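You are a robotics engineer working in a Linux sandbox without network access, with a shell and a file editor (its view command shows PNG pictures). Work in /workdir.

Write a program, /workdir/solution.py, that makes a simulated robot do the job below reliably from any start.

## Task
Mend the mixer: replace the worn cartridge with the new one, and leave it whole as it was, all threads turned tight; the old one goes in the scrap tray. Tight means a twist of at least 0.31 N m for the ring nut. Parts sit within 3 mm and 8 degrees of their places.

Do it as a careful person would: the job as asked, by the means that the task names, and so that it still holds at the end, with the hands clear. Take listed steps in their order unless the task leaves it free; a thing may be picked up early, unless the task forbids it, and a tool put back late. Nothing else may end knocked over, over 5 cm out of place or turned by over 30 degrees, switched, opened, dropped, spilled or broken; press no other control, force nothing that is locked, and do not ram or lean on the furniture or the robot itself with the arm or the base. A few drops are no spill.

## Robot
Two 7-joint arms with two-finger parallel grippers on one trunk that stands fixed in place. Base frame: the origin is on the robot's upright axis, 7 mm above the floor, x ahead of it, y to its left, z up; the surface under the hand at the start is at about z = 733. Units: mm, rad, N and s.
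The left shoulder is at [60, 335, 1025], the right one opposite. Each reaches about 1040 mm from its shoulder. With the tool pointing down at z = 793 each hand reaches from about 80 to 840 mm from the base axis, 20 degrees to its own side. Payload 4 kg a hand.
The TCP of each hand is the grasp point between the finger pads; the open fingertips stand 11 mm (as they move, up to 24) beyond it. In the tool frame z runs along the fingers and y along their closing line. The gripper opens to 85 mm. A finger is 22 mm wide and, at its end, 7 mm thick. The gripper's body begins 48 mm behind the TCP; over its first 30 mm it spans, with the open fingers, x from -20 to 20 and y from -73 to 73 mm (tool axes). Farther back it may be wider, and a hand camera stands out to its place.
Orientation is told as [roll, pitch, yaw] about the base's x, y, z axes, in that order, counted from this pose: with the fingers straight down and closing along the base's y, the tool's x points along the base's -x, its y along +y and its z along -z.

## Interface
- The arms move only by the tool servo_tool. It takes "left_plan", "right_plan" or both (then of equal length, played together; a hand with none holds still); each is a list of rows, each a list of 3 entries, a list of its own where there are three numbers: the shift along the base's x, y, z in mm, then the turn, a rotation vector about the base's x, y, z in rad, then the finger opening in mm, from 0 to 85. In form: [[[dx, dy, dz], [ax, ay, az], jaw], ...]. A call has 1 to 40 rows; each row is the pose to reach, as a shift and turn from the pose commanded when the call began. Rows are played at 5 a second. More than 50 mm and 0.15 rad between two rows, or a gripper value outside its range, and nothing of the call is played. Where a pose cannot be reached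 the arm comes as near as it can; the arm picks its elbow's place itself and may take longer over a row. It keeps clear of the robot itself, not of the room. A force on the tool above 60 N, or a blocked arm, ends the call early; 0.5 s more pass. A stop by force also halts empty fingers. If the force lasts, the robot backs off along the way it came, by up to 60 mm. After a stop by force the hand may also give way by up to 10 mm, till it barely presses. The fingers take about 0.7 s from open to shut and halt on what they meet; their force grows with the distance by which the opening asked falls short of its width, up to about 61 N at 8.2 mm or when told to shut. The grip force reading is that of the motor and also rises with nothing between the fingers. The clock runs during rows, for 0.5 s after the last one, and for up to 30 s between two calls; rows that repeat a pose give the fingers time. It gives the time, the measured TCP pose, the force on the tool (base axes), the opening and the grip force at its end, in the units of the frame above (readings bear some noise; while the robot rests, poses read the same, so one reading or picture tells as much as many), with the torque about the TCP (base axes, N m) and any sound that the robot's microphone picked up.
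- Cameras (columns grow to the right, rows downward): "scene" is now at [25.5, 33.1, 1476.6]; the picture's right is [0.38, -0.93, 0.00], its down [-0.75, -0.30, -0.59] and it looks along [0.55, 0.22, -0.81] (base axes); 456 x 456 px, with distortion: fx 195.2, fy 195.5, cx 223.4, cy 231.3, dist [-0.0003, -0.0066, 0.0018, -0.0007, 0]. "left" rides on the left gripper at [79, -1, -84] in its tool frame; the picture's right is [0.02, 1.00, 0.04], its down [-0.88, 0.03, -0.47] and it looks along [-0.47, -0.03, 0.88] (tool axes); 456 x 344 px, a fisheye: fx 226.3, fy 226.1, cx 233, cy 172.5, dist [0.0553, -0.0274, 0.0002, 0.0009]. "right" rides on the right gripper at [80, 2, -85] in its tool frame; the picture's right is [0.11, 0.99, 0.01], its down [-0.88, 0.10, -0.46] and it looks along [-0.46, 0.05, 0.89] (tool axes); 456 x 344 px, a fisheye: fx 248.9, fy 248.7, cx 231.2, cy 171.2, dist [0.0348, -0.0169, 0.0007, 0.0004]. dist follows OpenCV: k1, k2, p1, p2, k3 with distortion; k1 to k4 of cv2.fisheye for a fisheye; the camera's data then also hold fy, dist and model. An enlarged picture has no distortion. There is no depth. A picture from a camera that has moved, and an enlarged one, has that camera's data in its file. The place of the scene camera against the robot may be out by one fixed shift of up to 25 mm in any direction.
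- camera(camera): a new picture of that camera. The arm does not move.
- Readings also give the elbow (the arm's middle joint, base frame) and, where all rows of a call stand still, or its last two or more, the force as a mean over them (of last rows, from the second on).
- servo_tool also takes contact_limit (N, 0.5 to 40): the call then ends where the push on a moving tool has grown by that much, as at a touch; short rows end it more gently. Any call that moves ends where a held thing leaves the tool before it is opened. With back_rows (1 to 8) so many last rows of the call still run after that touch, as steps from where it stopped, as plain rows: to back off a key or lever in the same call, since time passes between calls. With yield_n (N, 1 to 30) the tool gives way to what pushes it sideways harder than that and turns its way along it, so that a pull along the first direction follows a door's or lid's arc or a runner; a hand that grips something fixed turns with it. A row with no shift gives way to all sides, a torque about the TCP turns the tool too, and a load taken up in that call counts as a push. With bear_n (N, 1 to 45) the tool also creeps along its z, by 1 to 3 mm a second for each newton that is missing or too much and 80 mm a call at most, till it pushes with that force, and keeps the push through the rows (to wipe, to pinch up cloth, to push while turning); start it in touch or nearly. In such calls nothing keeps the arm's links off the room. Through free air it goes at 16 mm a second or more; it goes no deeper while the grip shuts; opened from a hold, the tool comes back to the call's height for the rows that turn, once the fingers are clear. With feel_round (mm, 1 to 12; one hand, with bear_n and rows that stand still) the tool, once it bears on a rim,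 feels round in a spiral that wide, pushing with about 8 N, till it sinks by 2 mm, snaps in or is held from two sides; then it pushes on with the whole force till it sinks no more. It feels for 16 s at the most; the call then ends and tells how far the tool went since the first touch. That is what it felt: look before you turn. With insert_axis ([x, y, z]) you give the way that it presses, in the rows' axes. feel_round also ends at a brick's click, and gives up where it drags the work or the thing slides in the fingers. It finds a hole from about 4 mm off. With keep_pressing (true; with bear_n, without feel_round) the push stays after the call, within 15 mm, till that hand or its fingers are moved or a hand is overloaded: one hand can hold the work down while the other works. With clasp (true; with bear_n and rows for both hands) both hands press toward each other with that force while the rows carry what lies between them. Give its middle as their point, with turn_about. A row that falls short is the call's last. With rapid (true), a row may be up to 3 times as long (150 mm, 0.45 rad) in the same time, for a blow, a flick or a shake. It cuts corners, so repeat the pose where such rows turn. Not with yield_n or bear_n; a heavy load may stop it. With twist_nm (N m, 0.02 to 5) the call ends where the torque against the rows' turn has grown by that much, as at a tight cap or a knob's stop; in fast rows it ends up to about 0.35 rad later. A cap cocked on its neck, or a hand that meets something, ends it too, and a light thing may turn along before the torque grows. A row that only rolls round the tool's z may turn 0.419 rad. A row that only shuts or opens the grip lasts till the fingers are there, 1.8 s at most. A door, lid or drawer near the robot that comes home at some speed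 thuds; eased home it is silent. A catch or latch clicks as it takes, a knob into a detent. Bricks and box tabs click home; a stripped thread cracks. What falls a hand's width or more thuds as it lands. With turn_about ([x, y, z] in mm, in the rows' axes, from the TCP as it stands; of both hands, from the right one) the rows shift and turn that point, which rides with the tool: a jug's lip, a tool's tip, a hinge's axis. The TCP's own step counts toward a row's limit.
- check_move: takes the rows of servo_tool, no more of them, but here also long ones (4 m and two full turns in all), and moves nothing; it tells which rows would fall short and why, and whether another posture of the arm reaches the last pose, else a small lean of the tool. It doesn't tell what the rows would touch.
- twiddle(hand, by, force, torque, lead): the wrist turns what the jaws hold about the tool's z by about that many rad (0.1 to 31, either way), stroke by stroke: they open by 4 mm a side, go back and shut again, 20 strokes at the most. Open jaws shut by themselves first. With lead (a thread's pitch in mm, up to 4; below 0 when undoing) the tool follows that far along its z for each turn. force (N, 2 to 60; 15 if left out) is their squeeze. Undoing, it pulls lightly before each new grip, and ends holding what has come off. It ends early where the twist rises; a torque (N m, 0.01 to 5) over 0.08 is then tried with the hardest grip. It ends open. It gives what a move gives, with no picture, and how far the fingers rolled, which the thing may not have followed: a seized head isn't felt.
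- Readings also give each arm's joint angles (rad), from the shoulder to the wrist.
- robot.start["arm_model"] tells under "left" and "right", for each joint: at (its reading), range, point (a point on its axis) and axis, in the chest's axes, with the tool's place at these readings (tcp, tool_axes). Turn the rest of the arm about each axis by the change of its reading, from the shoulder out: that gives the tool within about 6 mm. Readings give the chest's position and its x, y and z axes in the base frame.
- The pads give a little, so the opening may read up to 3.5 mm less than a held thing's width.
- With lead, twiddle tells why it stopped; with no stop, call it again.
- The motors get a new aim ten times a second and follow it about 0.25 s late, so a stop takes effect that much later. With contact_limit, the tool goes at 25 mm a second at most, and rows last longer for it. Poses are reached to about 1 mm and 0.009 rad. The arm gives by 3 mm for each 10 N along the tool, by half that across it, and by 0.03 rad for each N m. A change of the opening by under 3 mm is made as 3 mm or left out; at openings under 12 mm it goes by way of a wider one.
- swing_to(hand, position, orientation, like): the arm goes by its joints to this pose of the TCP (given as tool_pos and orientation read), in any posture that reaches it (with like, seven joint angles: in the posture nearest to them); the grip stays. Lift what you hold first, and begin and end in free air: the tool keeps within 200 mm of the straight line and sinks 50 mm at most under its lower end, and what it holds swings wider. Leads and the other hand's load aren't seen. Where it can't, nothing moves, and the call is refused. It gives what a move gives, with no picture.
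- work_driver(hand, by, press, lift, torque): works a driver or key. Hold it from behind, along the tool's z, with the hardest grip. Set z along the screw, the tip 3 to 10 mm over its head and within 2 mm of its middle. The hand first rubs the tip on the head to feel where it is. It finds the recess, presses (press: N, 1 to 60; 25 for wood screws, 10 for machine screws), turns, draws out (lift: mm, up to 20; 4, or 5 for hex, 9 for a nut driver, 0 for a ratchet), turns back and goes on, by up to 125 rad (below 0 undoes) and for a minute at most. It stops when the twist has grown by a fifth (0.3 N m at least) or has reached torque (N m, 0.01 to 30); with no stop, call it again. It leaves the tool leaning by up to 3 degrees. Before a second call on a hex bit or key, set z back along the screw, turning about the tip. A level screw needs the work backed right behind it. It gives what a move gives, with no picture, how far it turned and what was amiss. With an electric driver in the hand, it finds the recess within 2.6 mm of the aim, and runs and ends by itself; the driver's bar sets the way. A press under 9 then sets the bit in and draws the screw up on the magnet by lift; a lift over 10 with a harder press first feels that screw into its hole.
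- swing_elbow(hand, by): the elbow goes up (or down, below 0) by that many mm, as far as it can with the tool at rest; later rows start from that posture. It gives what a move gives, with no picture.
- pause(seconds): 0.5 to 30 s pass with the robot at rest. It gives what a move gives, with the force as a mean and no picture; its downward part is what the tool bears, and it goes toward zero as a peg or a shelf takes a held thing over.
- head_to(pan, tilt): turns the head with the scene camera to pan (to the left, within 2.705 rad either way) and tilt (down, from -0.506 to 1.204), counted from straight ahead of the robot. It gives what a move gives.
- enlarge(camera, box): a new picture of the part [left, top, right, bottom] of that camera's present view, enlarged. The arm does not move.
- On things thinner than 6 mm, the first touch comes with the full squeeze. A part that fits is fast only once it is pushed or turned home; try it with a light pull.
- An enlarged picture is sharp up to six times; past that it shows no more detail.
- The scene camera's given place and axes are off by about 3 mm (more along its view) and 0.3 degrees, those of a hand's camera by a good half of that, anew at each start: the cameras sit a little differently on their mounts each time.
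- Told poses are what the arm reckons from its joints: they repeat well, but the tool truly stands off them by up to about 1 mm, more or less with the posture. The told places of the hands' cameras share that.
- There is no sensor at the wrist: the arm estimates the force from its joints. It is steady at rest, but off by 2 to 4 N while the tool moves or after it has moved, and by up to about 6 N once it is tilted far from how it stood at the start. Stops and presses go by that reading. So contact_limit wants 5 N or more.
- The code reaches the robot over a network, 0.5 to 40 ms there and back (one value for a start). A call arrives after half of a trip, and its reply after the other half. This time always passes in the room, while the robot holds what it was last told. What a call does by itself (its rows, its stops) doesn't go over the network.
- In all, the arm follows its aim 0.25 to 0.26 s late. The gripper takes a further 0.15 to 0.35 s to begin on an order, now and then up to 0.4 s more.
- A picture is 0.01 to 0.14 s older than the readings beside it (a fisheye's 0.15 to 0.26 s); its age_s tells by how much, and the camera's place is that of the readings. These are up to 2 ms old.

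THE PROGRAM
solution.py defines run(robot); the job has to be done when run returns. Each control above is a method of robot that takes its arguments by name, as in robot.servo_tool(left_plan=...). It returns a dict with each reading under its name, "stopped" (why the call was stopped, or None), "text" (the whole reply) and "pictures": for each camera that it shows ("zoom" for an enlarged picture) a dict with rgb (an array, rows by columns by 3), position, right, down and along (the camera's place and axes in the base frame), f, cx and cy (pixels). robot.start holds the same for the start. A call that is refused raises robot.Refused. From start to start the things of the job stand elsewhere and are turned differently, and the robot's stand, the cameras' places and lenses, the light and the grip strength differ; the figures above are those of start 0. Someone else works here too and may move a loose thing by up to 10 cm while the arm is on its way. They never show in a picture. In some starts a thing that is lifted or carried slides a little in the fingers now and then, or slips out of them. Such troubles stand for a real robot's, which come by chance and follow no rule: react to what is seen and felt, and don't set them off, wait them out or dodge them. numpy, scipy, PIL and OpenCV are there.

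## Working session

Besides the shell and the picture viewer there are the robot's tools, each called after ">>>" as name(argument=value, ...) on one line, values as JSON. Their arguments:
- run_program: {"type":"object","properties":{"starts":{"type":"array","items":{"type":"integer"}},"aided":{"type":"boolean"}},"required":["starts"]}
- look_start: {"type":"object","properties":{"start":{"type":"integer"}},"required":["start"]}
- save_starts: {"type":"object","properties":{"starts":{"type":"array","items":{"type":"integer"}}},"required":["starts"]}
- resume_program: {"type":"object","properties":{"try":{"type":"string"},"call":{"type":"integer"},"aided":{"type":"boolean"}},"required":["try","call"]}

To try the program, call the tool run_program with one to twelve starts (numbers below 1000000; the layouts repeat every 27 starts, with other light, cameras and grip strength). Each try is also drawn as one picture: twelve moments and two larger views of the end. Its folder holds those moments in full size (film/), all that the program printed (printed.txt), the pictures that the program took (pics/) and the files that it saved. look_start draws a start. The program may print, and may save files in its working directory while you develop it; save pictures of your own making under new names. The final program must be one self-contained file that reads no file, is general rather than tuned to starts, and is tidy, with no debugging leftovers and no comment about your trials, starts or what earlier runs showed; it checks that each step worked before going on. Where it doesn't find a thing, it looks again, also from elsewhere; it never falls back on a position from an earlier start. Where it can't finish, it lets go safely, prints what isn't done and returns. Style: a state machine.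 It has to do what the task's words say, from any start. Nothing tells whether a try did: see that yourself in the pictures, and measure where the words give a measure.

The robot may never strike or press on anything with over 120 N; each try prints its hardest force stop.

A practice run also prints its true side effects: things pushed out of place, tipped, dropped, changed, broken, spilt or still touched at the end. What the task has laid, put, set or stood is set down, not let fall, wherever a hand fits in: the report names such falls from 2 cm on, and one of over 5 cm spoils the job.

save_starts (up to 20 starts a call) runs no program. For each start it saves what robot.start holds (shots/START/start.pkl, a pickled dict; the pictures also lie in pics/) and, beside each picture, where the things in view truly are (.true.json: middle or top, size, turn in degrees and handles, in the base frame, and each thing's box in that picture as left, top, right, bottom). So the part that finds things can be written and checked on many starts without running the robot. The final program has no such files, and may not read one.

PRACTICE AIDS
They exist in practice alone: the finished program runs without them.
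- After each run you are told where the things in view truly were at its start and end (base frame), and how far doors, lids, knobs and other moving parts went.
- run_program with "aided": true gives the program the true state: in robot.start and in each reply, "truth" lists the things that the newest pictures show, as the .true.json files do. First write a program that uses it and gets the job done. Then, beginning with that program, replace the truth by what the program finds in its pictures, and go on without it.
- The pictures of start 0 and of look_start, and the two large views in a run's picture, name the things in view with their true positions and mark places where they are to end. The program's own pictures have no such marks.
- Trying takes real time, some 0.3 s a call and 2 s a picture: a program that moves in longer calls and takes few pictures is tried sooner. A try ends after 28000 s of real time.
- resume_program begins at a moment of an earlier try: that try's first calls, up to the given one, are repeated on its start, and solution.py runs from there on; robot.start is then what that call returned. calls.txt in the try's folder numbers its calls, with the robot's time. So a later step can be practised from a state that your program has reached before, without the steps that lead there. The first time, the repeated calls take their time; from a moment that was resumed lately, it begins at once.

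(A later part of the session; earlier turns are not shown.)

```bash
cd /workdir && cat dev/src/h_job.py
```

```text
# ---------------------------------------------------------------- the job

class State(Enum):
    PREPARE = auto()
    SURVEY = auto()
    MEASURE = auto()
    CHOOSE = auto()
    TAKE_OFF = auto()
    UNSCREW = auto()
    PICK_UP = auto()
    LIFT = auto()
    HAND_OVER = auto()
    PARK = auto()
    SCRAP = auto()
    FIT = auto()
    SCREW = auto()
    SNAP = auto()
    LET_GO = auto()
    RECOVER = auto()
    FIND = auto()
    INSPECT = auto()
    GIVE_UP = auto()
    WITHDRAW = auto()
    END = auto()


class Repair:
    """The state machine. Each state is the method of its name and returns the next state."""

    SETBACKS, ROUNDS = 10, 50       # borne in one errand
    PITCH = 1.5
    TIGHT, AMPLE = 0.36, 0.6        # twist that the ring nut must be felt to take, and that aimed at

    def __init__(self, robot):
        self.robot = robot
        self.arms = [Arm(robot, side) for side in ("left", "right")]
        self.bench = bench = Bench()
        self.planner = Planner(bench, self.arms)
        covers = [bench.lever, bench.ring, bench.dome, bench.nut]
        self.errands = [*((part, Place.TABLE) for part in covers), (bench.worn, Place.TRAY),
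                        *((part, Place.MIXER) for part in [bench.new, *reversed(covers)])]
        self.grip = self.first_grip = None      # as it is now, and as the part was taken
        self.surveyed = False
        self.setbacks = self.rounds = 0

    def run(self):
        state = State.PREPARE
        while state is not State.END:
            try:
                state = getattr(self, state.name.lower())()
            except (Setback, self.robot.Refused) as trouble:
                print(f"Setback in {state.name}: {trouble}")
                state = self.after_setback(state)
        for part, place in self.errands:
            print(f"Not done: putting the {part.name} {place.value} (now {part.place.value}).")
        if not self.errands:
            print("The mixer is mended and the worn cartridge is in the scrap tray.")

    def after_setback(self, state):
        self.setbacks += 1
        if state in (State.GIVE_UP, State.WITHDRAW):
            return State.WITHDRAW if state is State.GIVE_UP else State.END
        if self.setbacks > self.SETBACKS:
            return State.GIVE_UP
        return State.RECOVER if self.surveyed else State.SURVEY

    @property
    def part(self):
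        return self.errands[0][0]

    @property
    def home(self):
        """Where the present part is to be at the end."""
        return Place.TRAY if self.part is self.bench.worn else Place.MIXER

    @property
    def span(self):
        """The radius that a picture of the present part has to take in."""
        return 80 if self.part is self.bench.lever else 50

    @property
    def other_arm(self):
        return next(arm for arm in self.arms if arm is not self.arm)

    def errand_done(self):
        part, place = self.errands.pop(0)
        print(f"The {part.name} is {place.value}.")
        self.setbacks = self.rounds = 0
        return State.CHOOSE

    # states

    def prepare(self):
        for arm in self.arms:
            if arm.gap < 84:
                arm.set_jaw(85)
            arm.calibrate()
        for arm in self.arms:
            arm.move(tool_pose((470, arm.pose[1, 3], 1100), heading(arm.pose), 0.4))
        return State.SURVEY

    def survey(self):
        bench, views, tray_seen = self.bench, [], False
        for _, view in self.lookouts():
            views.append(view)
            if len(views) > 1 and bench.find_mixer(views):
                break
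        else:
            raise Setback("the mixer is not found")
        for arm, view in self.lookouts():
            views.append(view)
            tray_seen = tray_seen or bench.find_tray(view, amid=0.4)
            if bench.new.place is Place.UNKNOWN:
                bench.find_part(bench.new, arm, view)
            if tray_seen and bench.new.place is Place.TABLE:
                overhead = islice(self.lookouts(bench.mixer[:2, 3]), 3)
                bench.chart(views + [view for _, view in overhead])
                return State.MEASURE
        raise Setback(f"the {'new cartridge' if tray_seen else 'scrap tray'} is not found")

    def measure(self):
        self.bench.measure_mixer(self.side_views(apply(self.bench.mixer, 100 * UP), 100, 0, 90))
        self.surveyed = True
        return State.CHOOSE

    def choose(self):
        if not self.errands:
            return State.WITHDRAW
        self.rounds += 1
        if self.rounds > self.ROUNDS:
            return State.GIVE_UP
        if self.part.place is Place.MIXER:
            return State.TAKE_OFF
        if self.part.place is Place.UNKNOWN:
            return State.FIND
        if self.part.place is self.errands[0][1]:
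            return self.errand_done()
        if self.part.place is Place.TABLE:
            return State.PICK_UP
        if self.errands[0][1] is Place.TABLE or not self.deliverable():
            return State.HAND_OVER if self.part.fallen and not covers_top(self.grip) else State.PARK
        return State.SCRAP if self.home is Place.TRAY else State.FIT

    def take_off(self):
        bench, part = self.bench, self.part
        arm, grip = self.planner.handling(part, Place.MIXER, part.tug)
        self.travel(arm, shift(z=part.lift) @ bench.seat(part) @ grip, self.planner.opening(part))
        if not bench.see_mounted(part, self.mixer_view(), bench.FAIR_FIT):
            raise Setback(f"the {part.name} is not seen on the mixer")
        tool = upright(part.pose[:3, 3], heading(part.pose)) @ grip
        self.descend(tool)
        self.take(arm, tool, part.width)
        return State.UNSCREW if part is bench.nut else State.LIFT

    def unscrew(self):
        """Turns the nut back under a light pull until it follows that pull."""
        arm, height, turned = self.arm, self.arm.aim[2, 3], 0.0
        while turned < 8 * math.tau:
            angle = self.planner.stroke(arm, 1)
            before = arm.pose[2, 3]
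            if angle and arm.revolve(self.bench.mixer[:3, 3], angle, rise=4.5):
                raise Setback("the ring nut does not turn")
            if arm.pose[2, 3] - before > 2.5:
                arm.slide(shift(z=8) @ arm.aim, 3, contact_limit=Arm.TOUCH)
                if arm.pose[2, 3] - before > 9:
                    return State.LIFT
            turned += max(angle, 0.5)
            self.regrip(-1, height + min(self.PITCH * turned / math.tau, 5))
        raise Setback("the ring nut does not come off")

    def pick_up(self):
        """Hovers and looks until the part is seen right under the hand, then takes it."""
        part = self.part
        for looks in range(6):
            arm, grip = self.planner.pick(part, self.home)
            hover = self.planner.backed(part.pose @ grip, part.lift)
            if looks and close(arm.aim, hover, 8, 0.35):
                break
            self.travel(arm, hover, self.planner.opening(part))
            self.see_loose(12)
        else:
            raise Setback(f"the {part.name} is not seen the same way twice")
        tool = part.pose @ grip
        self.planner.tried.append(tool)
        for distance in (0.6 * part.lift, 0):
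            self.descend(self.planner.backed(tool, distance))
            self.see_loose(2)
        self.take(arm, tool, part.width)
        return State.LIFT

    def lift(self):
        arm, part, start = self.arm, self.part, self.arm.aim
        goal = self.planner.backed(start, part.lift)
        tight = part.place is Place.MIXER and arm.slide(goal, 5, contact_limit=Arm.TOUCH)
        if tight and not (arm.pull_up(start, part.snug + 6) or arm.pull_hard(start, part.snug + 6)):
            print(f"The {part.name} sits too tight for this grip.")
            part.tug += 9
            self.release(Place.MIXER)
            return State.TAKE_OFF if part.tug < 70 else State.GIVE_UP
        arm.slide(goal, 6)
        part.place = Place.HAND
        self.feel_load()
        self.see_load(self.part_view())
        return State.CHOOSE

    def hand_over(self):
        """Rights a part that was picked up lying: the other hand takes it from its top side."""
        giver, taker, part = self.arm, self.other_arm, self.part
        pose, grip = self.planner.meeting(giver, self.grip, part)
        offer, waiting = pose @ self.grip, pose @ grip @ shift(z=-220)
        self.travel(giver, hanging(offer))
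        try:
            giver.move(offer)
            self.follow(taker, hanging(waiting), 85)
            taker.move(waiting)
            taker.move(pose @ grip @ shift(z=-50))
            self.bench.see_part(part, taker.zoom(self.bench.centre(part), self.span), 8)
            tool = frame(pose[:3, :3], part.pose[:3, 3]) @ grip
            taker.move(tool @ shift(z=-45))
            taker.slide(tool, 5, contact_limit=12)
            self.take(taker, tool, part.waist)
        finally:
            empty = self.other_arm
            empty.set_jaw(85)
            if not empty.resting:
                empty.slide(empty.drawn_in(empty.aim @ shift(z=-150)), 20)
                empty.move(hanging(empty.aim))
            self.retire(empty)
            self.arm.move(hanging(self.arm.aim))
        self.feel_load()
        return State.PARK

    def park(self):
        self.set_down(self.planner.parking(self.arm, self.grip, self.part, self.home))
        return State.CHOOSE

    def scrap(self):
        bench, part = self.bench, self.part
        self.see_tray(self.destination() @ self.grip)
        self.set_down(self.destination())
        self.see_tray(part.pose @ self.grip)
        if not bench.in_tray(part):
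            raise Setback(f"the {part.name} is not seen in the scrap tray")
        part.place = Place.TRAY
        return self.errand_done()

    def fit(self):
        bench, arm, part = self.bench, self.arm, self.part
        for _ in range(4):
            hover = shift(z=part.lift) @ self.destination() @ self.grip
            self.travel(arm, hover)
            view = self.mixer_view()
            if not self.see_load(view):
                raise Setback(f"the {part.name} is not seen in the fingers")
            bench.see_mixer(view)
            if not self.deliverable():
                return State.CHOOSE
            goal = self.destination() @ self.grip
            if close(shift(z=part.lift) @ goal, hover, 3, 0.1):
                break
        arm.move(shift(z=part.lift - 5) @ goal)
        arm.heard = ""
        short = self.press(goal, Arm.TOUCH)
        if short > part.snug:
            arm.slide(arm.aim, 1, bear_n=10, feel_round=3)
            arm.aim = arm.pose
            goal[:2, 3] = arm.pose[:2, 3]
            short = self.press(goal, Arm.TOUCH)
        if short > part.snug:
            raise Setback(f"the {part.name} catches {short:.0f} mm over its seat")
        if part is bench.nut:
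            return State.SCREW
        arm.bear_down(goal, part.push, goal[2, 3] - 4)
        return State.SNAP if part is bench.dome and "snap" not in arm.heard else State.LET_GO

    def screw(self):
        """Runs the nut down under a light push, stroke by stroke, until it is tight."""
        arm, centre = self.arm, self.bench.mixer[:3, 3]
        home = (self.bench.seat(self.part) @ self.grip)[2, 3]
        height, turned, stops = arm.pose[2, 3], 0.0, 0
        self.part.place = Place.MIXER
        arm.slide(shift(z=-2) @ arm.aim, 2)
        while turned < 8 * math.tau:
            angle = self.planner.stroke(arm, -1)
            stopped = angle and arm.revolve(centre, angle, rise=-2, twist_nm=self.TIGHT)
            stops = stops + 1 if stopped else 0
            if (stopped or arm.twist > self.TIGHT) and (self.tighten() or stops > 3):
                return State.LET_GO
            turned += max(-angle, 0.5)
            self.regrip(1, max(height - self.PITCH * turned / math.tau, home))
        raise Setback("the ring nut does not come tight")

    def snap(self):
        """Presses the dome home with the fingertips on its top, where they cannot slip."""
        arm, size = self.arm, self.bench.size
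        top = apply(self.bench.seat(self.part), (2 * self.part.middle * size + fingertip(30)) * UP)
        tool = tool_pose(top, heading(arm.aim))
        self.release(Place.MIXER)
        arm.set_jaw(30 * size)
        arm.move(shift(z=15) @ tool)
        self.press(tool, Arm.TOUCH)
        arm.bear_down(tool, 50, top[2] - 8)
        if "snap" not in arm.heard and self.setbacks < 2:
            raise Setback(f"the {self.part.name} does not snap home")
        return State.LET_GO

    def let_go(self):
        self.release(Place.MIXER)
        if not self.bench.see_seated(self.part, self.mixer_view()):
            raise Setback(f"the {self.part.name} is not seen in its seat")
        return self.errand_done()

    def recover(self):
        if self.part.place is Place.HAND:
            self.arm.set_jaw(self.arm.jaw)
            self.part.pose = self.arm.pose @ inv(self.grip)
            if self.holding():
                self.rise()
                return State.CHOOSE if self.setbacks % 3 else State.PARK
        self.release(Place.UNKNOWN)
        return State.FIND

    def find(self):
        bench, part = self.bench, self.part
        last = bench.mixer if part.pose is None else part.pose
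        if bench.at_mixer(last, 50) and self.setbacks % 4:
            arm, grip = self.planner.handling(part, Place.MIXER)
            self.travel(arm, shift(z=part.lift) @ bench.seat(part) @ grip, 85)
            if bench.see_mounted(part, self.mixer_view()):
                part.place = Place.MIXER
                return State.CHOOSE
        for arm, view in self.lookouts(last[:2, 3]):
            if bench.find_part(part, arm, view):
                return State.INSPECT
        part.pose = None
        bench.ruled_out.clear()
        raise Setback(f"the {part.name} is not found")

    def inspect(self):
        """Makes sure, from close by, which way up a part lies that has been found again."""
        bench, footing = self.bench, self.bench.footing(self.part)
        views = self.side_views(bench.centre(self.part), 70, 30, self.span)
        if bench.see_stance(self.part, views, footing) < bench.GOOD_FIT:
            bench.ruled_out.append(footing)
            raise Setback(f"the {self.part.name} is not seen from close by")
        bench.ruled_out.clear()
        return State.PICK_UP

    def give_up(self):
        """Puts a held part down: in a free place, or else on whatever is under it."""
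        arm = self.arm
        if self.bench.held():
            with suppress(Setback):
                self.rise()
                self.park()
        if self.bench.held() and self.holding():
            table = shift(z=self.bench.level - arm.aim[2, 3]) @ arm.aim
            arm.slide(table, 5, contact_limit=Arm.TOUCH)
        if arm.jaw == 0:
            self.release(Place.UNKNOWN if self.bench.held() else self.part.place)
        return State.WITHDRAW

    def withdraw(self):
        self.retire(self.other_arm)
        self.retire(self.arm)
        return State.END

    # what the states share

    def retire(self, arm):
        if not arm.resting:
            lack = self.bench.level + 375 - arm.aim[2, 3]
            if lack > 40:
                arm.move(arm.drawn_in(shift(z=lack) @ arm.aim))
            arm.rest()

    def travel(self, arm, goal, opening=None):
        """Takes this arm to the goal, with the other one out of its way."""
        self.arm = arm
        self.retire(self.other_arm)
        self.follow(arm, goal, opening)

    def follow(self, arm, goal, opening):
        """Follows a clear way to the goal, from the arm's rest if its posture does not allow it."""
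        corners = [goal]
        arm.jaw = arm.jaw if opening is None else opening
        if not close(arm.aim, goal, 15, 0.3):
            corners = self.planner.route(arm, goal)
            if (arm.contorted and arm.jaw) or not arm.can_follow(corners):
                self.retire(arm)
                self.feel_load()
                corners = self.planner.route(arm, goal)
                if not arm.can_follow(corners):
                    arm.refused.append(goal)
                    raise Setback("the arm cannot follow the way")
        arm.resting = False
        for corner in corners:
            if not close(arm.aim, corner, 0.5, 0.005):
                arm.move(corner)
                self.feel_load()

    def lookouts(self, near=None):
        """Wide views, and the arm of each: from where the hands are or near, then from all over."""
        spots = list(grid([500, 700], [0, 280, -280, 560, -560]))
        if near is None:
            yield from ((arm, arm.view()) for arm in reversed(self.arms))
        else:
            spots = [near, *sorted(spots, key=lambda spot: norm(spot - near))]
        for x, y in spots:
            arm = self.arm if y * self.arm.outward > -100 else self.arms[int(y < 0)]
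            tool = tool_pose((x, y, self.bench.level + 340))
            yaw = arm.bearing(tool) + (1.5 if self.setbacks % 4 < 2 else -1.5)
            self.travel(arm, arm.drawn_in(tool_pose(tool[:3, 3], yaw)), 85)
            yield arm, arm.view()

    def side_views(self, point, height, aside, radius):
        """Close views of the point from two sides, with the hand that high over it and aside."""
        arm, views = self.planner.nearest(point), []
        for tool in self.planner.viewpoints(arm, point, height, aside):
            self.travel(arm, tool, 85)
            views.append(arm.zoom(point, radius))
        return views

    def mixer_view(self):
        part = self.part
        height = max(part.seat + part.hold, 105) + 18 * (part.place is Place.HAND)
        return self.arm.zoom(apply(self.bench.mixer, height * self.bench.size * UP), 58)

    def part_view(self):
        return self.arm.zoom(self.bench.centre(self.part), self.span)

    def deliverable(self):
        """True if the held part has not slid far, and can be brought home as it is gripped."""
        cost, _ = self.planner.delivery(self.arm, self.grip, self.part, self.home)
        return cost < math.inf and close(self.grip, self.first_grip, 9, 0.5)

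    def destination(self):
        """The pose in which the held part can be brought home as it is gripped."""
        _, choice = self.planner.delivery(self.arm, self.grip, self.part, self.home)
        if choice is None:
            raise Setback(f"the {self.part.name} cannot be put {self.home.value} as it is held")
        return choice[0]

    def holding(self):
        return self.arm.jaw == 0 and self.arm.gap > 0.3 * self.part.width

    def feel_load(self):
        """Keeps the pose of a held part up to date, and checks that it is still held."""
        if not self.bench.held():
            return
        if not self.holding():
            raise Setback(f"the {self.part.name} slipped out of the fingers")
        tips = [(0, side * (self.arm.gap / 2 + 2), fingertip(self.arm.gap)) for side in (-1, 1)]
        while self.bench.body(self.part, inv(self.grip)).distance(tips).max() < 0:
            self.grip = self.grip @ shift(z=-1)     # the fingers are on a thinner piece of it
        self.part.pose = self.arm.pose @ inv(self.grip)

    def see_load(self, view):
        """Looks how the part sits in the fingers. True if it is seen there."""
        seen = self.bench.see_held(self.part, view, self.arm.pose)
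        if seen:
            self.grip = inv(self.part.pose) @ self.arm.pose
        return seen

    def see_loose(self, reach):
        if not self.bench.see_part(self.part, self.part_view(), reach):
            raise Setback(f"the {self.part.name} is not seen where it should be")

    def see_tray(self, tool):
        """Looks at the tray from over this tool pose in it, and if need be from higher up."""
        for height in (125, 230):
            self.travel(self.arm, self.arm.drawn_in(tool @ shift(-55, 0, -height)))
            if self.bench.find_tray(self.arm.view(), amid=0.15):
                return
        raise Setback("the scrap tray is not seen where it was")

    def descend(self, tool):
        arm = self.arm
        arm.move(self.planner.backed(tool, arm.aim[2, 3] - tool[2, 3] - 5))
        if arm.slide(tool, 5, contact_limit=10) and not close(arm.pose, tool, 3, 0.1):
            raise Setback(f"the fingers meet something over the {self.part.name}")

    def grasp(self, arm, width):
        arm.set_jaw(0)
        if not -3 < arm.gap - width * self.bench.size < 2 + 7 * self.part.fallen:
            raise Setback(f"the fingers miss the {self.part.name}")

    def take(self, arm, tool, width):
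        self.grasp(arm, width)
        self.arm = arm
        self.grip = self.first_grip = inv(self.part.pose) @ tool

    def regrip(self, direction, height):
        """Lets the nut go, turns the hand back that way and grips again at this height."""
        arm = self.arm
        arm.slide(shift(z=height - arm.aim[2, 3]) @ arm.aim, 5)
        arm.set_jaw(self.part.width * self.bench.size + 12)
        angle = self.planner.stroke(arm, direction)
        if angle:
            arm.revolve(self.bench.mixer[:3, 3], angle, step=0.3, rapid=True)
        self.grasp(arm, self.part.width)

    def tighten(self):
        """Turns the nut on in small steps, reading the twist at rest. True if it is tight."""
        twists = []
        for _ in range(14):
            self.arm.revolve(self.bench.mixer[:3, 3], -0.035, rest=2)
            twists.append(self.arm.twist)
            peak = np.mean(sorted(twists)[-3:])     # pads that slip give an uneven twist
            if len(twists) >= 3 and not 0.15 < peak < self.AMPLE:
                break
        if peak > self.TIGHT:
            print(f"The ring nut has taken a twist of {peak:.2f} N m.")
        return peak > self.TIGHT

    def press(self, goal, force):
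        """Pushes down toward the goal up to that force. Returns how far over it the hand stays."""
        self.arm.slide(shift(z=-2 - 0.7 * force) @ goal, 4, contact_limit=force)
        short = self.arm.pose[2, 3] - goal[2, 3]
        if self.arm.pose[2, 3] - self.arm.aim[2, 3] > 1:
            self.arm.slide(shift(z=short) @ goal, 5)
        self.feel_load()
        return short

    def rise(self):
        """Lifts the hand clear of where it worked."""
        arm = self.arm
        if arm.aim[2, 3] < self.bench.level + 220:
            arm.slide(arm.drawn_in(self.planner.backed(arm.aim, self.part.lift)), 10)
            self.feel_load()

    def release(self, place):
        self.arm.set_jaw(max(self.planner.opening(self.part), self.arm.gap + 8 * self.holding()))
        self.part.place = place
        self.rise()

    def set_down(self, pose):
        arm, part = self.arm, self.part
        self.travel(arm, shift(z=25) @ pose @ self.grip)
        seen = self.see_load(self.part_view())
        goal, play = pose @ self.grip, 7 if seen else 20        # unseen, it may have slid far
        arm.move(shift(z=play + 4) @ goal)
        if self.press(goal, Arm.TOUCH) > play and self.press(goal, Arm.TOUCH) > play:
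            raise Setback(f"something is in the way of the {part.name}")
        self.release(Place.TABLE)
        self.see_loose(12)


def run(robot):
    Repair(robot).run()
```

```bash
cd /workdir && cat dev/src/d_things.py; cat dev/debug.py; cat dev/drop.py
```

```text
# ---------------------------------------------------------------- the things

# Each shape stands on z = 0 with its round piece first; keys point along x, spout and handle
# against it. The true size differs by some percent and is measured.
MIXER = [
    Lathe((0, 3.3), (28.8, 3.3), (28.8, 10.4), (25.7, 10.4), (25.7, 94.6), (25.1, 95.2),
          (20, 95.2), (20, 103.8), (19.1, 104.7), (18.2, 104.7), (17.3, 103.8), (17.3, 71.2),
          (0, 71.2)),
    box((-59, 59), (-47.4, 47.4), (0, 3.2)),
    bar((-119.7, -20), (-17.1, 17.1), (50, 71), 6)]
CARTRIDGE = [
    Lathe((0, 0), (15.4, 0), (16.7, 1.3), (16.7, 33.9), (16.1, 34.5), (11.45, 34.5),
          (11.45, 45.9), (10.45, 46.9), (8.6, 46.9), (8.6, 53.6), (7.6, 54.6), (0, 54.6)),
    box((-4.35, 4.35), (-4.35, 4.35), (54.6, 70.4)),
    box((15, 19.4), (-2.5, 2.5), (1.9, 32.6))]
NUT = [Lathe((20.05, 1), (21, 0), (22.25, 0), (22.8, 1), (22.15, 14.2), (12.25, 14.2),
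             (12.25, 9.8), (20.05, 9.8))]
DOME = [Lathe((24.15, 0), (25.75, 0), (25.75, 16.3), (22.9, 20.8), (15.2, 20.8), (15.2, 16.3),
              (24.15, 15.5))]
RING = [Lathe((9.9, 0), (13.9, 0), (13.9, 8.25), (9.9, 8.25), (9, 7.3), (9, 0.9), (9.9, 0))]
LEVER = [
    Lathe((23, 0), (25.7, 0), (25.7, 27.3), (22.95, 30.6), (0, 30.6), (0, 20), (23, 20)),
    bar((-86.7, -22), (-11.3, 11.3), (23.4, 29.1), 1.7),
    Spot(-13.3, 3.8, 30.6, 2.4), Spot(-13.3, -3.8, 30.6, 2.4)]


def tray_shape(length, width, height=30, wall=7):
    x, y = length / 2, width / 2
    return [box((-x, x), (-y, y), (0, 4)),
            box((-x, wall - x), (-y, y), (0, height)), box((x - wall, x), (-y, y), (0, height)),
            box((-x, x), (-y, wall - y), (0, height)), box((-x, x), (y - wall, y), (0, height))]


def is_black(red, green, blue):
    return np.maximum(red, green) < 0.42


def is_red(red, green, blue):
    return (red > 1.45 * green) & (red > 1.5 * blue) & (red > 0.3)


def is_brass(red, green, blue):
    return (green > 1.6 * blue) & (red < 1.8 * green)


def is_blue(red, green, blue):
    return (blue > 1.8 * red) & (blue > 1.3 * green) & (blue > 0.4)


def is_tan(red, green, blue):
    warm = (1.15 * blue < red) & (red < np.minimum(2 * blue, 1.4 * green))
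    return warm & (abs(green - 0.55) < 0.3)


FALLEN = 0.8                        # the tilt beyond which a part no longer counts as standing


class Place(Enum):
    MIXER = "on the mixer"
    TABLE = "on the table"
    TRAY = "in the scrap tray"
    HAND = "in the hand"
    UNKNOWN = "not found"


@dataclass(eq=False)
class Part:
    name: str
    shape: list
    colour: object
    seat: float                     # height of its underside on the mixer
    hold: float                     # height over its underside at which it is gripped
    waist: float                    # its width there
    foot: float                     # height over its underside at which it is gripped if fallen
    lift: float                     # the rise that takes it clear of the mixer
    snug: float                     # the last stretch to its seat, over which it may resist
    tug: float                      # the pull that may be needed to get it off
    push: float = 12.0              # the push with which it is put on
    sag: float = 0.0                # its tilt on the mixer
    place: Place = Place.MIXER
    pose: object = None

    @property
    def keyed(self):
        return len(self.shape) > 1

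    @property
    def radius(self):
        return self.shape[0].section[:, 0].max()

    @property
    def middle(self):
        return self.shape[0].section[:, 1].max() / 2

    @property
    def fallen(self):
        return self.pose is not None and tilt(self.pose) > FALLEN

    @property
    def width(self):
        return 2 * self.radius if self.fallen else self.waist


# ---------------------------------------------------------------- the hand

PAD_CORNER = 4.8


def fingertip(gap):
    """How far the fingertips stand beyond the TCP at this opening."""
    return math.sqrt(57.15**2 - (gap / 2 - 5.3)**2) - 32.2


def pad_shape(gap):
    tip, face = fingertip(gap), gap / 2 + 0.27
    corner = [(tip - PAD_CORNER * (1 - math.sin(a)), PAD_CORNER * (1 - math.cos(a)) - 11)
              for a in np.linspace(0, math.pi / 2, 5)]
    side = [(tip - 37.5, -11), *corner]
    outline = side + [(z, -x) for z, x in reversed(side)]
    return [Prism(outline, *sorted([sign * (face + inner), sign * (face + outer)]), 1, False)
            for sign in (-1, 1) for inner, outer in ((0, 1.57), (1.57, 6.62))]


@lru_cache(maxsize=None)
def gripper_shape(gap):
    tip, face = fingertip(gap), gap / 2
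    shape = [box((-20, 20), (-45, 45), (-105, -48))]
    for sign in (-1, 1):
        for half, across, along in (
                (11, (face, face + 7), (tip - 38, tip)),
                (11, (face + 7, face + 14), (tip - 43, tip - 7)),
                (20, (face, face + 31), (-60, tip - 41)),
                (20, (20, 65 + gap / 8), (-98, -55))):
            shape.append(box((-half, half), sorted(sign * np.array(across)), along))
    return shape


@lru_cache(maxsize=None)
def hand_skin(gap):
    """Points on the gripper, wrist and camera, in the tool's frame."""
    rest = [Lathe((0, -200), (46, -200), (46, -150), (40, -100), (0, -100)),
            box((-53, -30), (-15, 15), (-127, -85)), box((66, 101), (-14, 14), (-121, -80)),
            box((35, 80), (-46, 46), (-175, -140))]
    return Body(gripper_shape(gap) + rest, np.eye(4)).skin()[::2]




# ======== development only ========
import builtins, pickle, time, traceback, sys
np.set_printoptions(precision=2, suppress=True, linewidth=200)
def log(*a):
    with open('log.txt', 'a') as f: builtins.print(*a, file=f)
def print(*a):
    log('PRINT', *a)
    m = str(a[0])[:90]
    if m.startswith('Not done'):
        if 'nd' in SEEN: return
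        SEEN['nd'] = 1
    if 'mended' in m or m.startswith('Not done'): builtins.print('mended' if 'mended' in m else m[:50])
    SEEN[m] = 1
SEEN = {}
class Spy:
    def __init__(s, robot): s._r = robot; s.start = robot.start; s.Refused = robot.Refused; s.n = 0; s.t = 0
    def __getattr__(s, name):
        def call(**kw):
            s.n += 1
            r = getattr(s._r, name)(**kw)
            side = kw.get('hand') or ('left' if 'left_plan' in kw else 'right')
            if name in ('servo_tool', 'swing_to', 'swing_elbow', 'pause'):
                s.t = r['time_s']
                plan = kw.get(side + '_plan')
                opts = {k: v for k, v in kw.items() if k in ('contact_limit', 'twist_nm', 'bear_n', 'feel_round')}
                extra = {k: str(v)[:90] for k, v in r.items() if not k.startswith(('left_', 'right_', 'chest', 'head', 'stopped')) and 'joints allow' not in k and k not in ('text', 'pictures', 'truth', 'time_s')}
                f = lambda v, n=1: ' '.join(f'{x:.{n}f}' for x in v)
                log(f' #{s.n} {name[:5]} {side[0]} t{s.t}', f'{len(plan)}x[{f(plan[-1][0])}|{f(plan[-1][1], 2)}|{plan[-1][2]:.0f}]' if plan else '', opts or '', '->', f(r[side + '_tool_pos']), '|', f(r[side + '_orientation'], 3), 'F', f(r[side + '_wrist_force']), 'Tz', r[side + '_torque'][2], 'gap', r[side + '_finger_gap'], 'q', f(r[side + '_joint angles']), ('STOP ' + r['stopped'][:60]) if r['stopped'] else '', extra or '')
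            elif name == 'check_move':
                if 'short' in r['text']: log(f' #{s.n} check', r['text'])
            else: log(f' #{s.n}', name)
            for x in r.get('truth') or []:
                if 'centre' in x:
                    key = (x['centre'], x['yaw'], x['tilt'], x['foot_top_z'])
                    if SEEN.get(x['name']) != key: SEEN[x['name']] = key; log('      T', x['name'], *key)
            return r
        return call
VIEWS = []
_view = View.__init__
def _vinit(s, picture, *a, **k):
    _view(s, picture, *a, **k); s.n = SPY.n
View.__init__ = _vinit
_fit = Fit.__init__
def _finit(s, views, bodies, pivot, spread, search=None, catch=1.5, others=()):
    t = time.process_time(); _fit(s, views, bodies, pivot, spread, search, catch, others)
    if sys._getframe(1).f_code.co_name in ('attempt', '<genexpr>'): return
    who = sys._getframe(1).f_code.co_name; d = inv(pivot) @ s.motion @ pivot
    log(f'    fit {who} sup {s.support:.2f} d', d[:3, 3], 'deg', np.degrees(turn_between(np.eye(4), d)), 'at', (s.motion @ bodies[0].pose)[:3, 3], f'yaw {math.degrees(heading(s.motion @ bodies[0].pose)):.1f} cpu {time.process_time() - t:.1f}')
    v = views[-1]
    if not hasattr(v, 'im'): v.im = (255 * (v.rgb[..., ::-1] / 255) ** 0.7).astype(np.uint8).copy()
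    for _, P, n, sc in Outline([v], [b.moved(s.motion) for b in bodies], np.eye(4), others).samples:
        uv = v.project(P); way, w = v.match(uv, n)
        for p, d in zip(uv, norm(way)):
            cv2.circle(v.im, tuple(np.rint(p * 8).astype(int).tolist()), 8, (0, 255, 0) if d < max(1.5, 0.35 * sc) else (0, 0, 255), -1, cv2.LINE_AA, 3)
    v.k = getattr(v, 'k', 0) + 1
    cv2.putText(v.im, f'{v.n} {who} {s.support:.2f}', (3, 14 + 14 * v.k), 0, 0.45, (255, 0, 255), 1)
    cv2.imwrite(f'fit_{v.n:03d}.jpg', v.im)
Fit.__init__ = _finit
_stance = Bench.see_stance
def _see_stance(s, part, views, footing):
    r = _stance(s, part, views, footing); log(f'    stance {len(views)} sup {r:.2f} footing', footing.round(), 'centre', s.centre(part).round(), f'tilt {math.degrees(tilt(part.pose)):.0f}'); return r
Bench.see_stance = _see_stance
_likelier = likelier
def likelier(a, b):
    log(f'    likelier {sys._getframe(1).f_code.co_name} {a[0]:.2f} {b[0]:.2f}'); return _likelier(a, b)
_see_load = Repair.see_load
def _sl(s, view):
    r = _see_load(s, view); d = inv(s.first_grip) @ s.grip; log('    slid' if r else '    UNSEEN', d[:3, 3].round(1), np.degrees(turn_between(np.eye(4), d)).round()); return r
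Repair.see_load = _sl
def _wrap(name):
    f = getattr(Repair, name)
    def g(s):
        log(f'== {name} {s.part.name if s.errands else ""} call {SPY.n} t {SPY.t} cpu {time.process_time():.0f} size {s.bench.size:.4f} level {s.bench.level:.1f}')
        if name == 'measure':
            b = s.bench; pickle.dump((b.bare, b.back), open('chart.pkl', 'wb'))
            im = np.zeros(b.bare.shape + (3,), np.uint8); im[b.bare > 0] = 200; im[b.back < 0, 2] = 255
            im[np.min([x.distance(b.cells + (b.level + 2) * UP) for x in b.stack() + b.loose()], 0) < 2] = (0, 150, 0)
            cv2.imwrite('chart.png', im[::-1, ::-1][:, 60:-60])
        return f(s)
    setattr(Repair, name, g)
for _s in State:
    if _s is not State.END: _wrap(_s.name.lower())
def run(robot):
    global SPY
    SPY = Spy(robot); t = time.time()
    try: Repair(SPY).run()
    except Exception: log(traceback.format_exc()); builtins.print(traceback.format_exc()[-500:])
    log('real', time.time() - t, 'cpu', time.process_time())

# ==== dev only: let parts fall on purpose, to practise the recovery ====
import random
DROPPED = {}
def _drop_wrap(name):
    f = getattr(Repair, name)
    def g(s):
        rng = DROPPED.setdefault('rng', random.Random(int(s.bench.level * 1e4) + SEED))
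        part, arm = s.part, s.arm
        if part.name not in DROPPED and part.name.split()[-1] in WHICH:
            DROPPED[part.name] = 1
            if name == 'park': goal = shift(z=25) @ s.planner.parking(arm, s.grip, part, s.home) @ s.grip
            else: goal = shift(z=part.lift) @ s.destination() @ s.grip
            c = s.planner.route(arm, goal)
            a, b = c[0], c[1]
            arm.move(a)
            if name == 'fit':
                for x in c[1:-2]: arm.move(x)
                a, b = c[-2], c[-3]
            d = rng.uniform(*DIST)
            p = between(a, b, min(d / max(apart(a, b)[0], 1), 1))
            arm.move(p); log('DROP', part.name, round(d))
            arm.set_jaw(85); arm.set_jaw(85); log('DROPPED', part.name); arm.move(shift(z=30) @ arm.aim); arm.jaw = 0; arm.gap = 0
            s.feel_load()
        return f(s)
    setattr(Repair, name, g)
for _n in ('park', 'scrap', 'fit'): _drop_wrap(_n)
_give_up, _init = Repair.give_up, Repair.__init__
def _g(s):
    _give_up(s); log('PRINT Setback in LOST: LOST'); s.part.place = Place.UNKNOWN
    if s.errands[0][0] is not s.bench.new and s.bench.at_mixer(shift(*SEEN[s.part.name.replace('lever', 'mixer lever')][0]), 30): return State.WITHDRAW
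    return s.errand_done()
def _n(s, r): _init(s, r); del s.errands[6:]; s.SETBACKS = 8
Repair.give_up, Repair.__init__ = _g, _n
```

```bash
cd /workdir && cat dev/src/b_view.py dev/src/c_solid.py
```

```text
# ---------------------------------------------------------------- pictures

class View:
    """A picture with its camera's place and lens."""

    BINS = 12

    def __init__(self, picture, correction=np.eye(4), screens=()):
        self.rgb = np.asarray(picture["rgb"], np.float32)
        self.size = np.array(self.rgb.shape[1::-1])
        axes = np.column_stack([picture[key] for key in ("right", "down", "along")])
        self.pose = frame(axes, picture["position"]) @ correction
        self.focal = np.array([picture["f"], picture.get("fy", picture["f"])])
        self.centre = np.array([picture["cx"], picture["cy"]])
        self.dist, self.fisheye = picture.get("dist"), picture.get("model") == "fisheye"
        self.screens = list(screens)        # bodies that ride with the camera and hide things
        self.table = self.main_colour()

    @property
    def eye(self):
        return self.pose[:3, 3]

    def project(self, points, pose=None):
        x, y, z = np.moveaxis(apply(inv(self.pose if pose is None else pose), points), -1, 0)
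        k = self.dist
        if self.fisheye:
            r = np.hypot(x, y) + 1e-9
            t = np.minimum(np.arctan2(r, z), 1.4)
            gain = t * (1 + k[0] * t**2 + k[1] * t**4 + k[2] * t**6 + k[3] * t**8) / r
            u, v = x * gain, y * gain
        else:
            u, v = x / np.maximum(z, 1), y / np.maximum(z, 1)
            if k is not None:
                r2 = np.minimum(u * u + v * v, 4)
                gain = 1 + k[0] * r2 + k[1] * r2**2 + k[4] * r2**3 + 2 * k[2] * v + 2 * k[3] * u
                u, v = u * gain + k[3] * r2, v * gain + k[2] * r2
        return np.stack([u, v], -1) * self.focal + self.centre

    def on_level(self, pixels, z):
        """Where the rays through these pixels of a wide view meet the level z."""
        flat = np.ascontiguousarray((pixels - self.centre) / self.focal)
        flat = cv2.fisheye.undistortPoints(flat[None], np.eye(3), np.array(self.dist, float))[0]
        rays = np.column_stack([flat, np.ones(len(flat))]) @ self.pose[:3, :3].T
        return self.eye + rays * ((z - self.eye[2]) / np.minimum(rays[:, 2:], -0.01))

    def shows(self, pixels, border=3):
        return np.all((pixels >= border) & (pixels < self.size - 1 - border), -1)

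    def lookup(self, pixels):
        """Row and column indices of the nearest pixels."""
        index = np.clip(np.rint(pixels), 0, self.size - 1).astype(int)
        return index[..., 1], index[..., 0]

    def pixels_per_mm(self, point):
        return self.focal[0] / norm(point - self.eye)

    def sample(self, mask, points):
        """Which points are in view and fall on the mask."""
        pixels = self.project(points)
        return mask[self.lookup(pixels)] & self.shows(pixels)

    def cover(self, bodies=()):
        """Mask of the pixels that the hand and these bodies take up."""
        mask = np.zeros(self.rgb.shape[:2], np.uint8)
        for body in [*self.screens, *bodies]:
            for piece in body.pieces():
                pixels = np.rint(self.project(piece.skin())).astype(np.int32)
                cv2.fillConvexPoly(mask, cv2.convexHull(pixels), 1)
        return ndimage.binary_dilation(mask, iterations=2)

    def main_colour(self):
        """The colour of the table, which fills most of the picture beside the fingers."""
        width, height = self.size
        clear = self.rgb[:height // 2, width // 5:-width // 5] if self.fisheye else self.rgb
        redness = clear[..., 0] / (clear[..., 1] + 1)
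        clear = clear[redness <= max(redness.min(), 1.5)]           # the tray does not count
        return np.median(clear[clear.sum(1) >= 0.7 * np.median(clear.sum(1))], 0)

    @cached_property
    def tones(self):
        """Red, green and blue as shares of the table's colour."""
        return np.moveaxis((cv2.GaussianBlur(self.rgb, (0, 0), 1.0) + 3) / (self.table + 3), -1, 0)

    @cached_property
    def bare(self):
        """Mask of the bare table: the largest stretch of its colour that no edge crosses."""
        plain = (self.tones.min(0) > 0.5) & (self.tones.max(0) < 1.2 * self.tones.min(0))
        place, _, nearest = self.edges
        plain[self.lookup(place[np.unique(nearest)])] = False
        label, _ = ndimage.label(ndimage.distance_transform_edt(plain) > 7)
        largest = np.argmax(np.bincount(label.ravel(), minlength=2)[1:]) + 1
        return ndimage.distance_transform_edt(label != largest) < 7

    @cached_property
    def edges(self):
        """Sub-pixel place and weight of the edge pixels, and per direction the nearest one."""
        red, green, blue = np.moveaxis(self.rgb, -1, 0)
        planes = [cv2.GaussianBlur((red + green + blue) / 3, (0, 0), 1.3),
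                  cv2.GaussianBlur((red - green) / 2.5, (0, 0), 1.8),
                  cv2.GaussianBlur((red + green - 2 * blue) / 4.5, (0, 0), 1.8)]
        gx = np.array([cv2.Sobel(plane, -1, 1, 0, scale=1 / 8) for plane in planes])
        gy = np.array([cv2.Sobel(plane, -1, 0, 1, scale=1 / 8) for plane in planes])
        xx, yy, xy = (gx * gx).sum(0), (gy * gy).sum(0), (gx * gy).sum(0)
        strength, angle = np.sqrt(xx + yy), 0.5 * np.arctan2(2 * xy, xx - yy)
        normal = np.dstack([np.cos(angle), np.sin(angle)])
        pixels = np.dstack(np.meshgrid(*map(np.arange, self.size))).astype(np.float32)
        ahead, behind = (cv2.remap(strength, pixels + side * normal, None, cv2.INTER_LINEAR)
                         for side in (1, -1))
        floor = max(2.6 * np.median(strength), 0.6)
        ridge = (strength > floor) & (strength >= ahead) & (strength > behind)
        _, label, stats, _ = cv2.connectedComponentsWithStats(ridge.astype(np.uint8))
        ridge &= stats[label, cv2.CC_STAT_AREA] >= 8
        offset = 0.5 * (ahead - behind) / np.maximum(2 * strength - ahead - behind, 1e-6)
        place = pixels + normal * np.clip(offset, -0.5, 0.5)[..., None]
        nearest = []
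        for k in range(self.BINS):
            alike = ridge & (np.abs(np.sin(angle - k * math.pi / self.BINS)) < 0.33)
            alike[0, 0] = True
            _, rank = cv2.distanceTransformWithLabels(
                (~alike).astype(np.uint8), cv2.DIST_L2, 5, labelType=cv2.DIST_LABEL_PIXEL)
            nearest.append(np.flatnonzero(alike).astype(np.int32)[rank - 1])
        weight = np.clip(strength / (4 * floor), 0.4, 1)
        return place.reshape(-1, 2), weight.ravel(), np.array(nearest)

    def match(self, pixels, normals):
        """The way from each pixel to the nearest edge with that normal, and the edge's weight."""
        place, weight, nearest = self.edges
        angle = np.arctan2(normals[..., 1], normals[..., 0])
        direction = np.rint(angle * self.BINS / math.pi).astype(int) % self.BINS
        index = nearest[(direction, *self.lookup(pixels))]
        return place[index] - pixels, weight[index] * self.shows(pixels)


# ---------------------------------------------------------------- shapes

class Lathe:
    """A solid of revolution about z, given by its (radius, height) section.

    The section's last corner lies on the axis or deep inside, and shows no rim.
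    """

    CELL, PAD = 0.125, 2.0

    def __init__(self, *section):
        self.section = np.array(section, float)

    @cached_property
    def field(self):
        low = self.section.min(0) - self.PAD
        cells = np.ceil((self.section.max(0) + self.PAD - low) / self.CELL).astype(int)
        corners = self.section - [self.PAD, 0] * (self.section[:, :1] == 0)
        inside = np.zeros(cells[::-1], np.uint8)
        cv2.fillPoly(inside, [np.rint((corners - low) / self.CELL).astype(np.int32)], 1)
        signed = ndimage.distance_transform_edt(1 - inside) - ndimage.distance_transform_edt(inside)
        return low, signed.T * self.CELL

    def distance(self, points):
        low, signed = self.field
        r = (np.hypot(points[..., 0], points[..., 1]) - low[0]) / self.CELL
        z = (points[..., 2] - low[1]) / self.CELL
        i, j = np.clip(r, 0, signed.shape[0] - 1), np.clip(z, 0, signed.shape[1] - 1)
        beyond = np.hypot(r - i, z - j) * self.CELL
        return signed[(i + 0.5).astype(int), (j + 0.5).astype(int)] + beyond

    def edges(self, eye):
        """Points and tangents of the rims, and of the side lines as they appear from the eye."""
        for r, z in filter(first, self.section[:-1]):
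            points = circle(r, z, int(12 + 2 * r))
            yield points, np.cross(UP, points) / r
        for (r0, z0), (r1, z1) in zip(self.section, self.section[1:]):
            if z1 - z0 > 3 and np.hypot(*eye[:2]) > r0 + 1:
                half = math.acos(r0 / np.hypot(*eye[:2]))
                for angle in math.atan2(eye[1], eye[0]) + np.array([-half, half]):
                    out = np.array([math.cos(angle), math.sin(angle), 0])
                    yield line(r0 * out + z0 * UP, r1 * out + z1 * UP)


class Prism:
    """A convex outline (anticlockwise) drawn out from low to high along one axis."""

    def __init__(self, outline, low, high, axis=2, sharp=True):
        self.outline, self.low, self.high = np.array(outline, float), low, high
        self.axes = np.roll(np.eye(3), 2 - axis, 0)
        self.sharp = sharp

    def distance(self, points):
        u, v, w = np.moveaxis(points @ self.axes.T, -1, 0)
        result = np.maximum(self.low - w, w - self.high)
        for a, b in zip(self.outline, np.roll(self.outline, -1, 0)):
            along = unit(b - a)
            result = np.maximum(result, (u - a[0]) * along[1] - (v - a[1]) * along[0])
        return result

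    def edges(self, eye):
        following = np.roll(self.outline, -1, 0)
        (du, dv), (u, v) = (following - self.outline).T, (self.axes[:2] @ eye - self.outline).T
        facing = u * dv > v * du
        for a, b, grazed in zip(self.outline, following, facing != np.roll(facing, 1)):
            for w in (self.low, self.high):
                yield line(np.append(a, w) @ self.axes, np.append(b, w) @ self.axes)
            if self.sharp or grazed:
                yield line(np.append(a, self.low) @ self.axes, np.append(a, self.high) @ self.axes)


class Spot:
    """A round mark on a level face."""

    def __init__(self, x, y, z, radius):
        self.centre, self.radius = np.array([x, y, z]), radius

    def distance(self, points):
        return norm(points - self.centre)

    def edges(self, eye):
        rim = circle(1, 0, 20)
        yield self.centre + self.radius * rim, np.cross(UP, rim)


def line(a, b):
    count = max(int(1.8 * math.sqrt(norm(b - a)) - 1), 0)
    points = a + np.outer((np.arange(count) + 0.5) / max(count, 1), b - a)
    return points, np.tile(unit(b - a), (count, 1))


def box(x, y, z):
    return Prism([(x[0], y[0]), (x[1], y[0]), (x[1], y[1]), (x[0], y[1])], *z)


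def bar(x, y, z, radius):
    """A box whose edges along x are rounded."""
    rim = circle(radius, 0, 12)[:, :2]
    centres = np.where(rim > 0, np.array([y[1], z[1]]) - radius, np.array([y[0], z[0]]) + radius)
    return Prism(centres + rim, *x, axis=0, sharp=False)


class Body:
    """A shape (a list of the pieces above) at a pose and a size."""

    def __init__(self, shape, pose, size=1.0):
        self.shape, self.pose, self.size = shape, pose, size

    def moved(self, motion):
        return Body(self.shape, motion @ self.pose, self.size)

    def pieces(self):
        return [Body([piece], self.pose, self.size) for piece in self.shape]

    def distance(self, points):
        local = apply(inv(self.pose), points) / self.size
        return np.min([piece.distance(local) for piece in self.shape], 0) * self.size

    def edges(self, eye):
        eye = apply(inv(self.pose), eye) / self.size
        points, tangents = zip(*(edge for piece in self.shape for edge in piece.edges(eye)))
        return (apply(self.pose, np.concatenate(points) * self.size),
                np.concatenate(tangents) @ self.pose[:3, :3].T)

    def skin(self):
        return self.edges(self.pose[:3, 3])[0]


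def in_sight(points, eye, bodies):
    """Which points can be seen from the eye, by marching along their rays."""
    rays, length = unit(eye - points), norm(eye - points)
    gone, seen = np.full(len(points), 0.7), np.ones(len(points), bool)
    live = np.arange(len(points))
    while len(live) and bodies:
        at = points[live] + rays[live] * gone[live, None]
        free = np.min([body.distance(at) for body in bodies], 0)
        seen[live] = free > -0.2
        gone[live] += np.maximum(free, 0.7 + 0.04 * gone[live])
        live = live[seen[live] & (gone[live] < length[live])]
    return seen


# ---------------------------------------------------------------- fitting shapes to pictures

class Outline:
    """The edges that some bodies show in some views, as one rigid thing with its own frame."""

    def __init__(self, views, bodies, pose, others=()):
        self.pose, self.samples = pose, []
        for view in views:
            points, tangents = map(np.concatenate, zip(*(b.edges(view.eye) for b in bodies)))
            keep = view.shows(view.project(points))
            keep[keep] = in_sight(points[keep], view.eye, [*bodies, *others, *view.screens])
            points, tangents = points[keep], tangents[keep]
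            along = view.project(points + 0.1 * tangents) - view.project(points)
            scale = view.pixels_per_mm(points)
            keep = norm(along) > 0.025 * scale
            if keep.any():
                self.samples.append((view, apply(inv(pose), points[keep]),
                                     unit(along[keep] @ [[0, -1], [1, 0]]), np.median(scale)))
        self.count = sum(len(sample[1]) for sample in self.samples)

    def support(self, tolerance=0.5, moves=np.eye(4)[None]):
        """For each move in the own frame, the share of the outline that lies on picture edges."""
        total = np.zeros(len(moves))
        poses = self.pose @ moves
        for view, points, normals, scale in self.samples:
            moved = points @ poses[:, :3, :3].transpose(0, 2, 1) + poses[:, None, :3, 3]
            pixels = view.project(moved)
            way, weight = view.match(pixels, np.broadcast_to(normals, pixels.shape))
            near = 1 - (norm(way) / max(tolerance * scale, 1.8))**2
            total += (np.sqrt(weight) * np.maximum(near, 0)).sum(1)
        return total / max(self.count, 30)

    def best_move(self, tolerance, moves):
        """The highest support among these moves, and the move that has it."""
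        supports = np.concatenate([self.support(tolerance, batch) for batch
                                   in np.array_split(moves, len(moves) // 100 + 1)])
        return supports.max(), moves[supports.argmax()]

    def settle(self, spread, tolerances, prior):
        """Least-squares shift and turn onto the edges, drawn gently toward the prior."""
        step = np.zeros(6)
        for tolerance in tolerances:
            matrix, vector = np.eye(6), (prior - step) / np.maximum(spread, 1e-9)
            for view, points, normals, scale in self.samples:
                local = apply(step_pose(step), points)
                pixels = view.project(apply(self.pose, local))
                way, weight = view.match(pixels, normals)
                limit = max(tolerance * scale, 2.0)
                weight = weight * (np.maximum(1 - (norm(way) / limit)**2, 0) / limit)**2
                motions = ([np.broadcast_to(axis, local.shape) for axis in np.eye(3)]
                           + [np.cross(axis, local - step[:3]) for axis in np.eye(3)])
                nudged = view.project(apply(self.pose, local + 1e-3 * np.array(motions)))
                slope = ((nudged - pixels) * normals).sum(-1) * 1e3 * spread[:, None]
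                matrix += (slope * weight) @ slope.T
                vector += (slope * weight) @ (way * normals).sum(-1)
            step += np.linalg.solve(matrix, vector) * spread
        return step


def step_pose(step):
    return shift(*step[:3]) @ turn(*step[3:])


def moves(x=(0,), y=(0,), z=(0,), pitch=(0,), yaw=(0,)):
    """Every combination of these shifts and turns, as poses."""
    values = grid(x, y, z, pitch, yaw)
    poses = np.tile(np.eye(4), (len(values), 1, 1))
    poses[:, :3, :3] = Rotation.from_euler("yz", values[:, 3:]).as_matrix()
    poses[:, :3, 3] = values[:, :3]
    return poses


def sightwise(view, pivot, reach):
    """Moves within this reach: close together across the line of sight, wide apart along it."""
    poses = moves(around(reach, 1.2), around(reach, 1.2), around(min(reach, 12), 4))
    eye = apply(inv(pivot), view.eye)
    poses[:, :2, 3] += poses[:, 2:3, 3] * eye[:2] / eye[2]
    return poses


class Fit:
    """The motion that lays some bodies onto the edges in the views, and how well it does.

    It starts from the best of the moves in search. The spread tells how far each of the
    three shifts and three turns may then be off; 0 fixes it. Both count in the pivot's frame.
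    """

    def __init__(self, views, bodies, pivot, spread, search=None, catch=1.5, others=()):
        def outline_at(pose):
            return Outline(views, [body.moved(pose @ inv(pivot)) for body in bodies], pose, others)

        outline, gone = outline_at(pivot), np.zeros(6)
        if search is not None:
            outline = outline_at(pivot @ outline.best_move(catch, search)[1])
        for tolerances in (np.geomspace(catch, 0.8, 8), np.geomspace(0.8, 0.4, 5)):
            step = outline.settle(np.array(spread, float), tolerances, -gone)
            outline, gone = outline_at(outline.pose @ step_pose(step)), gone + step
        self.motion, self.support = outline.pose @ inv(pivot), outline.support()[0]


def likelier(expected, other):
    """Of two (support, pose) pairs the expected one, unless the other is clearly better."""
    return other if other[0] > expected[0] + 0.04 else expected


def best_turn(views, body, others=(), tolerance=0.6):
    """The body's pose, turned about its axis to where its unround pieces fit the views best."""
    def evidence(pose):
        round_piece, *rest = Body(body.shape, pose, body.size).pieces()
        outline = Outline(views, rest, pose, [round_piece, *others])
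        support, nudge = outline.best_move(tolerance, nudges)
        return support * max(outline.count, 30) - 0.3 * outline.count, pose @ nudge

    nudges = moves(yaw=around(0.1, 0.01))
    turns = [body.pose @ turn(z=angle) for angle in np.arange(0, math.tau, 0.2)]
    return max(map(evidence, turns), key=first)[1]
```

```bash
cd /workdir && cat story.py; cat seg.py; grep -n "hand_over" runs/031_start116/log.txt | head; ls runs/031_start116 | head -20
```

```text
import sys,re,glob
# compact story of a run: drops with true landing, states, setbacks
for run in sys.argv[1:]:
  for d in sorted(glob.glob(f'/workdir/runs/{run}*')):
    L=open(d+'/log.txt').read().split('\n'); T={}; out=[]; last=None
    for l in L:
        m=re.match(r' +T (.*?) \[(.*?)\] (\S+) (\S+)',l)
        if m: T[m.group(1).replace('mixer ','')]=(m.group(2).replace('.0','').replace(' ',''),m.group(4))
        m=re.match(r'== (\w+) (.*) call (\d+)',l)
        if m:
            st,part,c=m.groups()
            if st=='inspect': out.append(f'insp@{c}{T.get(part)}'.replace("'",''))
            elif st=='hand_over': out.append(f'HAND@{c}')
            elif st=='nudge': out.append(f'NUDGE@{c}')
        if l.startswith('DROPPED'): out.append('\n  DROP '+l[8:]+str(T.get(l[8:])).replace("'",''))
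        if l.startswith('PRINT Setback'):
            t=l[17:].replace('the ','').replace(part,'~')[:58]
            if 'RECOVER' in t or 'slipped' not in t: out.append('"' if t==last else f'[{t}@{c}]')
            last=t
        if l.startswith('PRINT The') and 'twist' in l: out.append('Tz'+l[-9:-5])
        if 'Traceback' in l: out.append('CRASH')
    print(d.split('/')[-1],' '.join(out))
import sys,re
# seg.py run from to [part-initials for truth]
run,a,b=sys.argv[1],int(sys.argv[2]),int(sys.argv[3]); T=sys.argv[4] if len(sys.argv)>4 else None; n=0
for l in open(f'/workdir/runs/{run}/log.txt'):
    m=re.match(r' #(\d+)',l)
    if m: n=int(m.group(1))
    if not a<=n<=b or re.match(r' #\d+ (enlarge|camera)',l) and 'E' not in sys.argv: continue
    if l.startswith('      T') and not (T and T in l): continue
    l=re.sub(r"\{'stops so far': '\d+'\}|servo | cpu .*|stopped in |\(\w+ hand\)",'',l.rstrip()); l=re.sub(r' +',' ',l).replace('-0.00 ','0 ').replace('0.00 ','0 ')
    if 'Q' not in sys.argv: l=re.sub(r' q( -?\d\.\d){7}','',l)
    print(l[:175])
872:== hand_over lever call 517 t 908.6 cpu 174 size 0.9870 level 734.8
calls.txt
chart.pkl
chart.png
film
film.png
fit_002.jpg
fit_004.jpg
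fit_008.jpg
fit_026.jpg
fit_030.jpg
fit_035.jpg
fit_052.jpg
fit_053.jpg
fit_075.jpg
fit_079.jpg
fit_095.jpg
fit_100.jpg
fit_117.jpg
fit_120.jpg
fit_140.jpg
```

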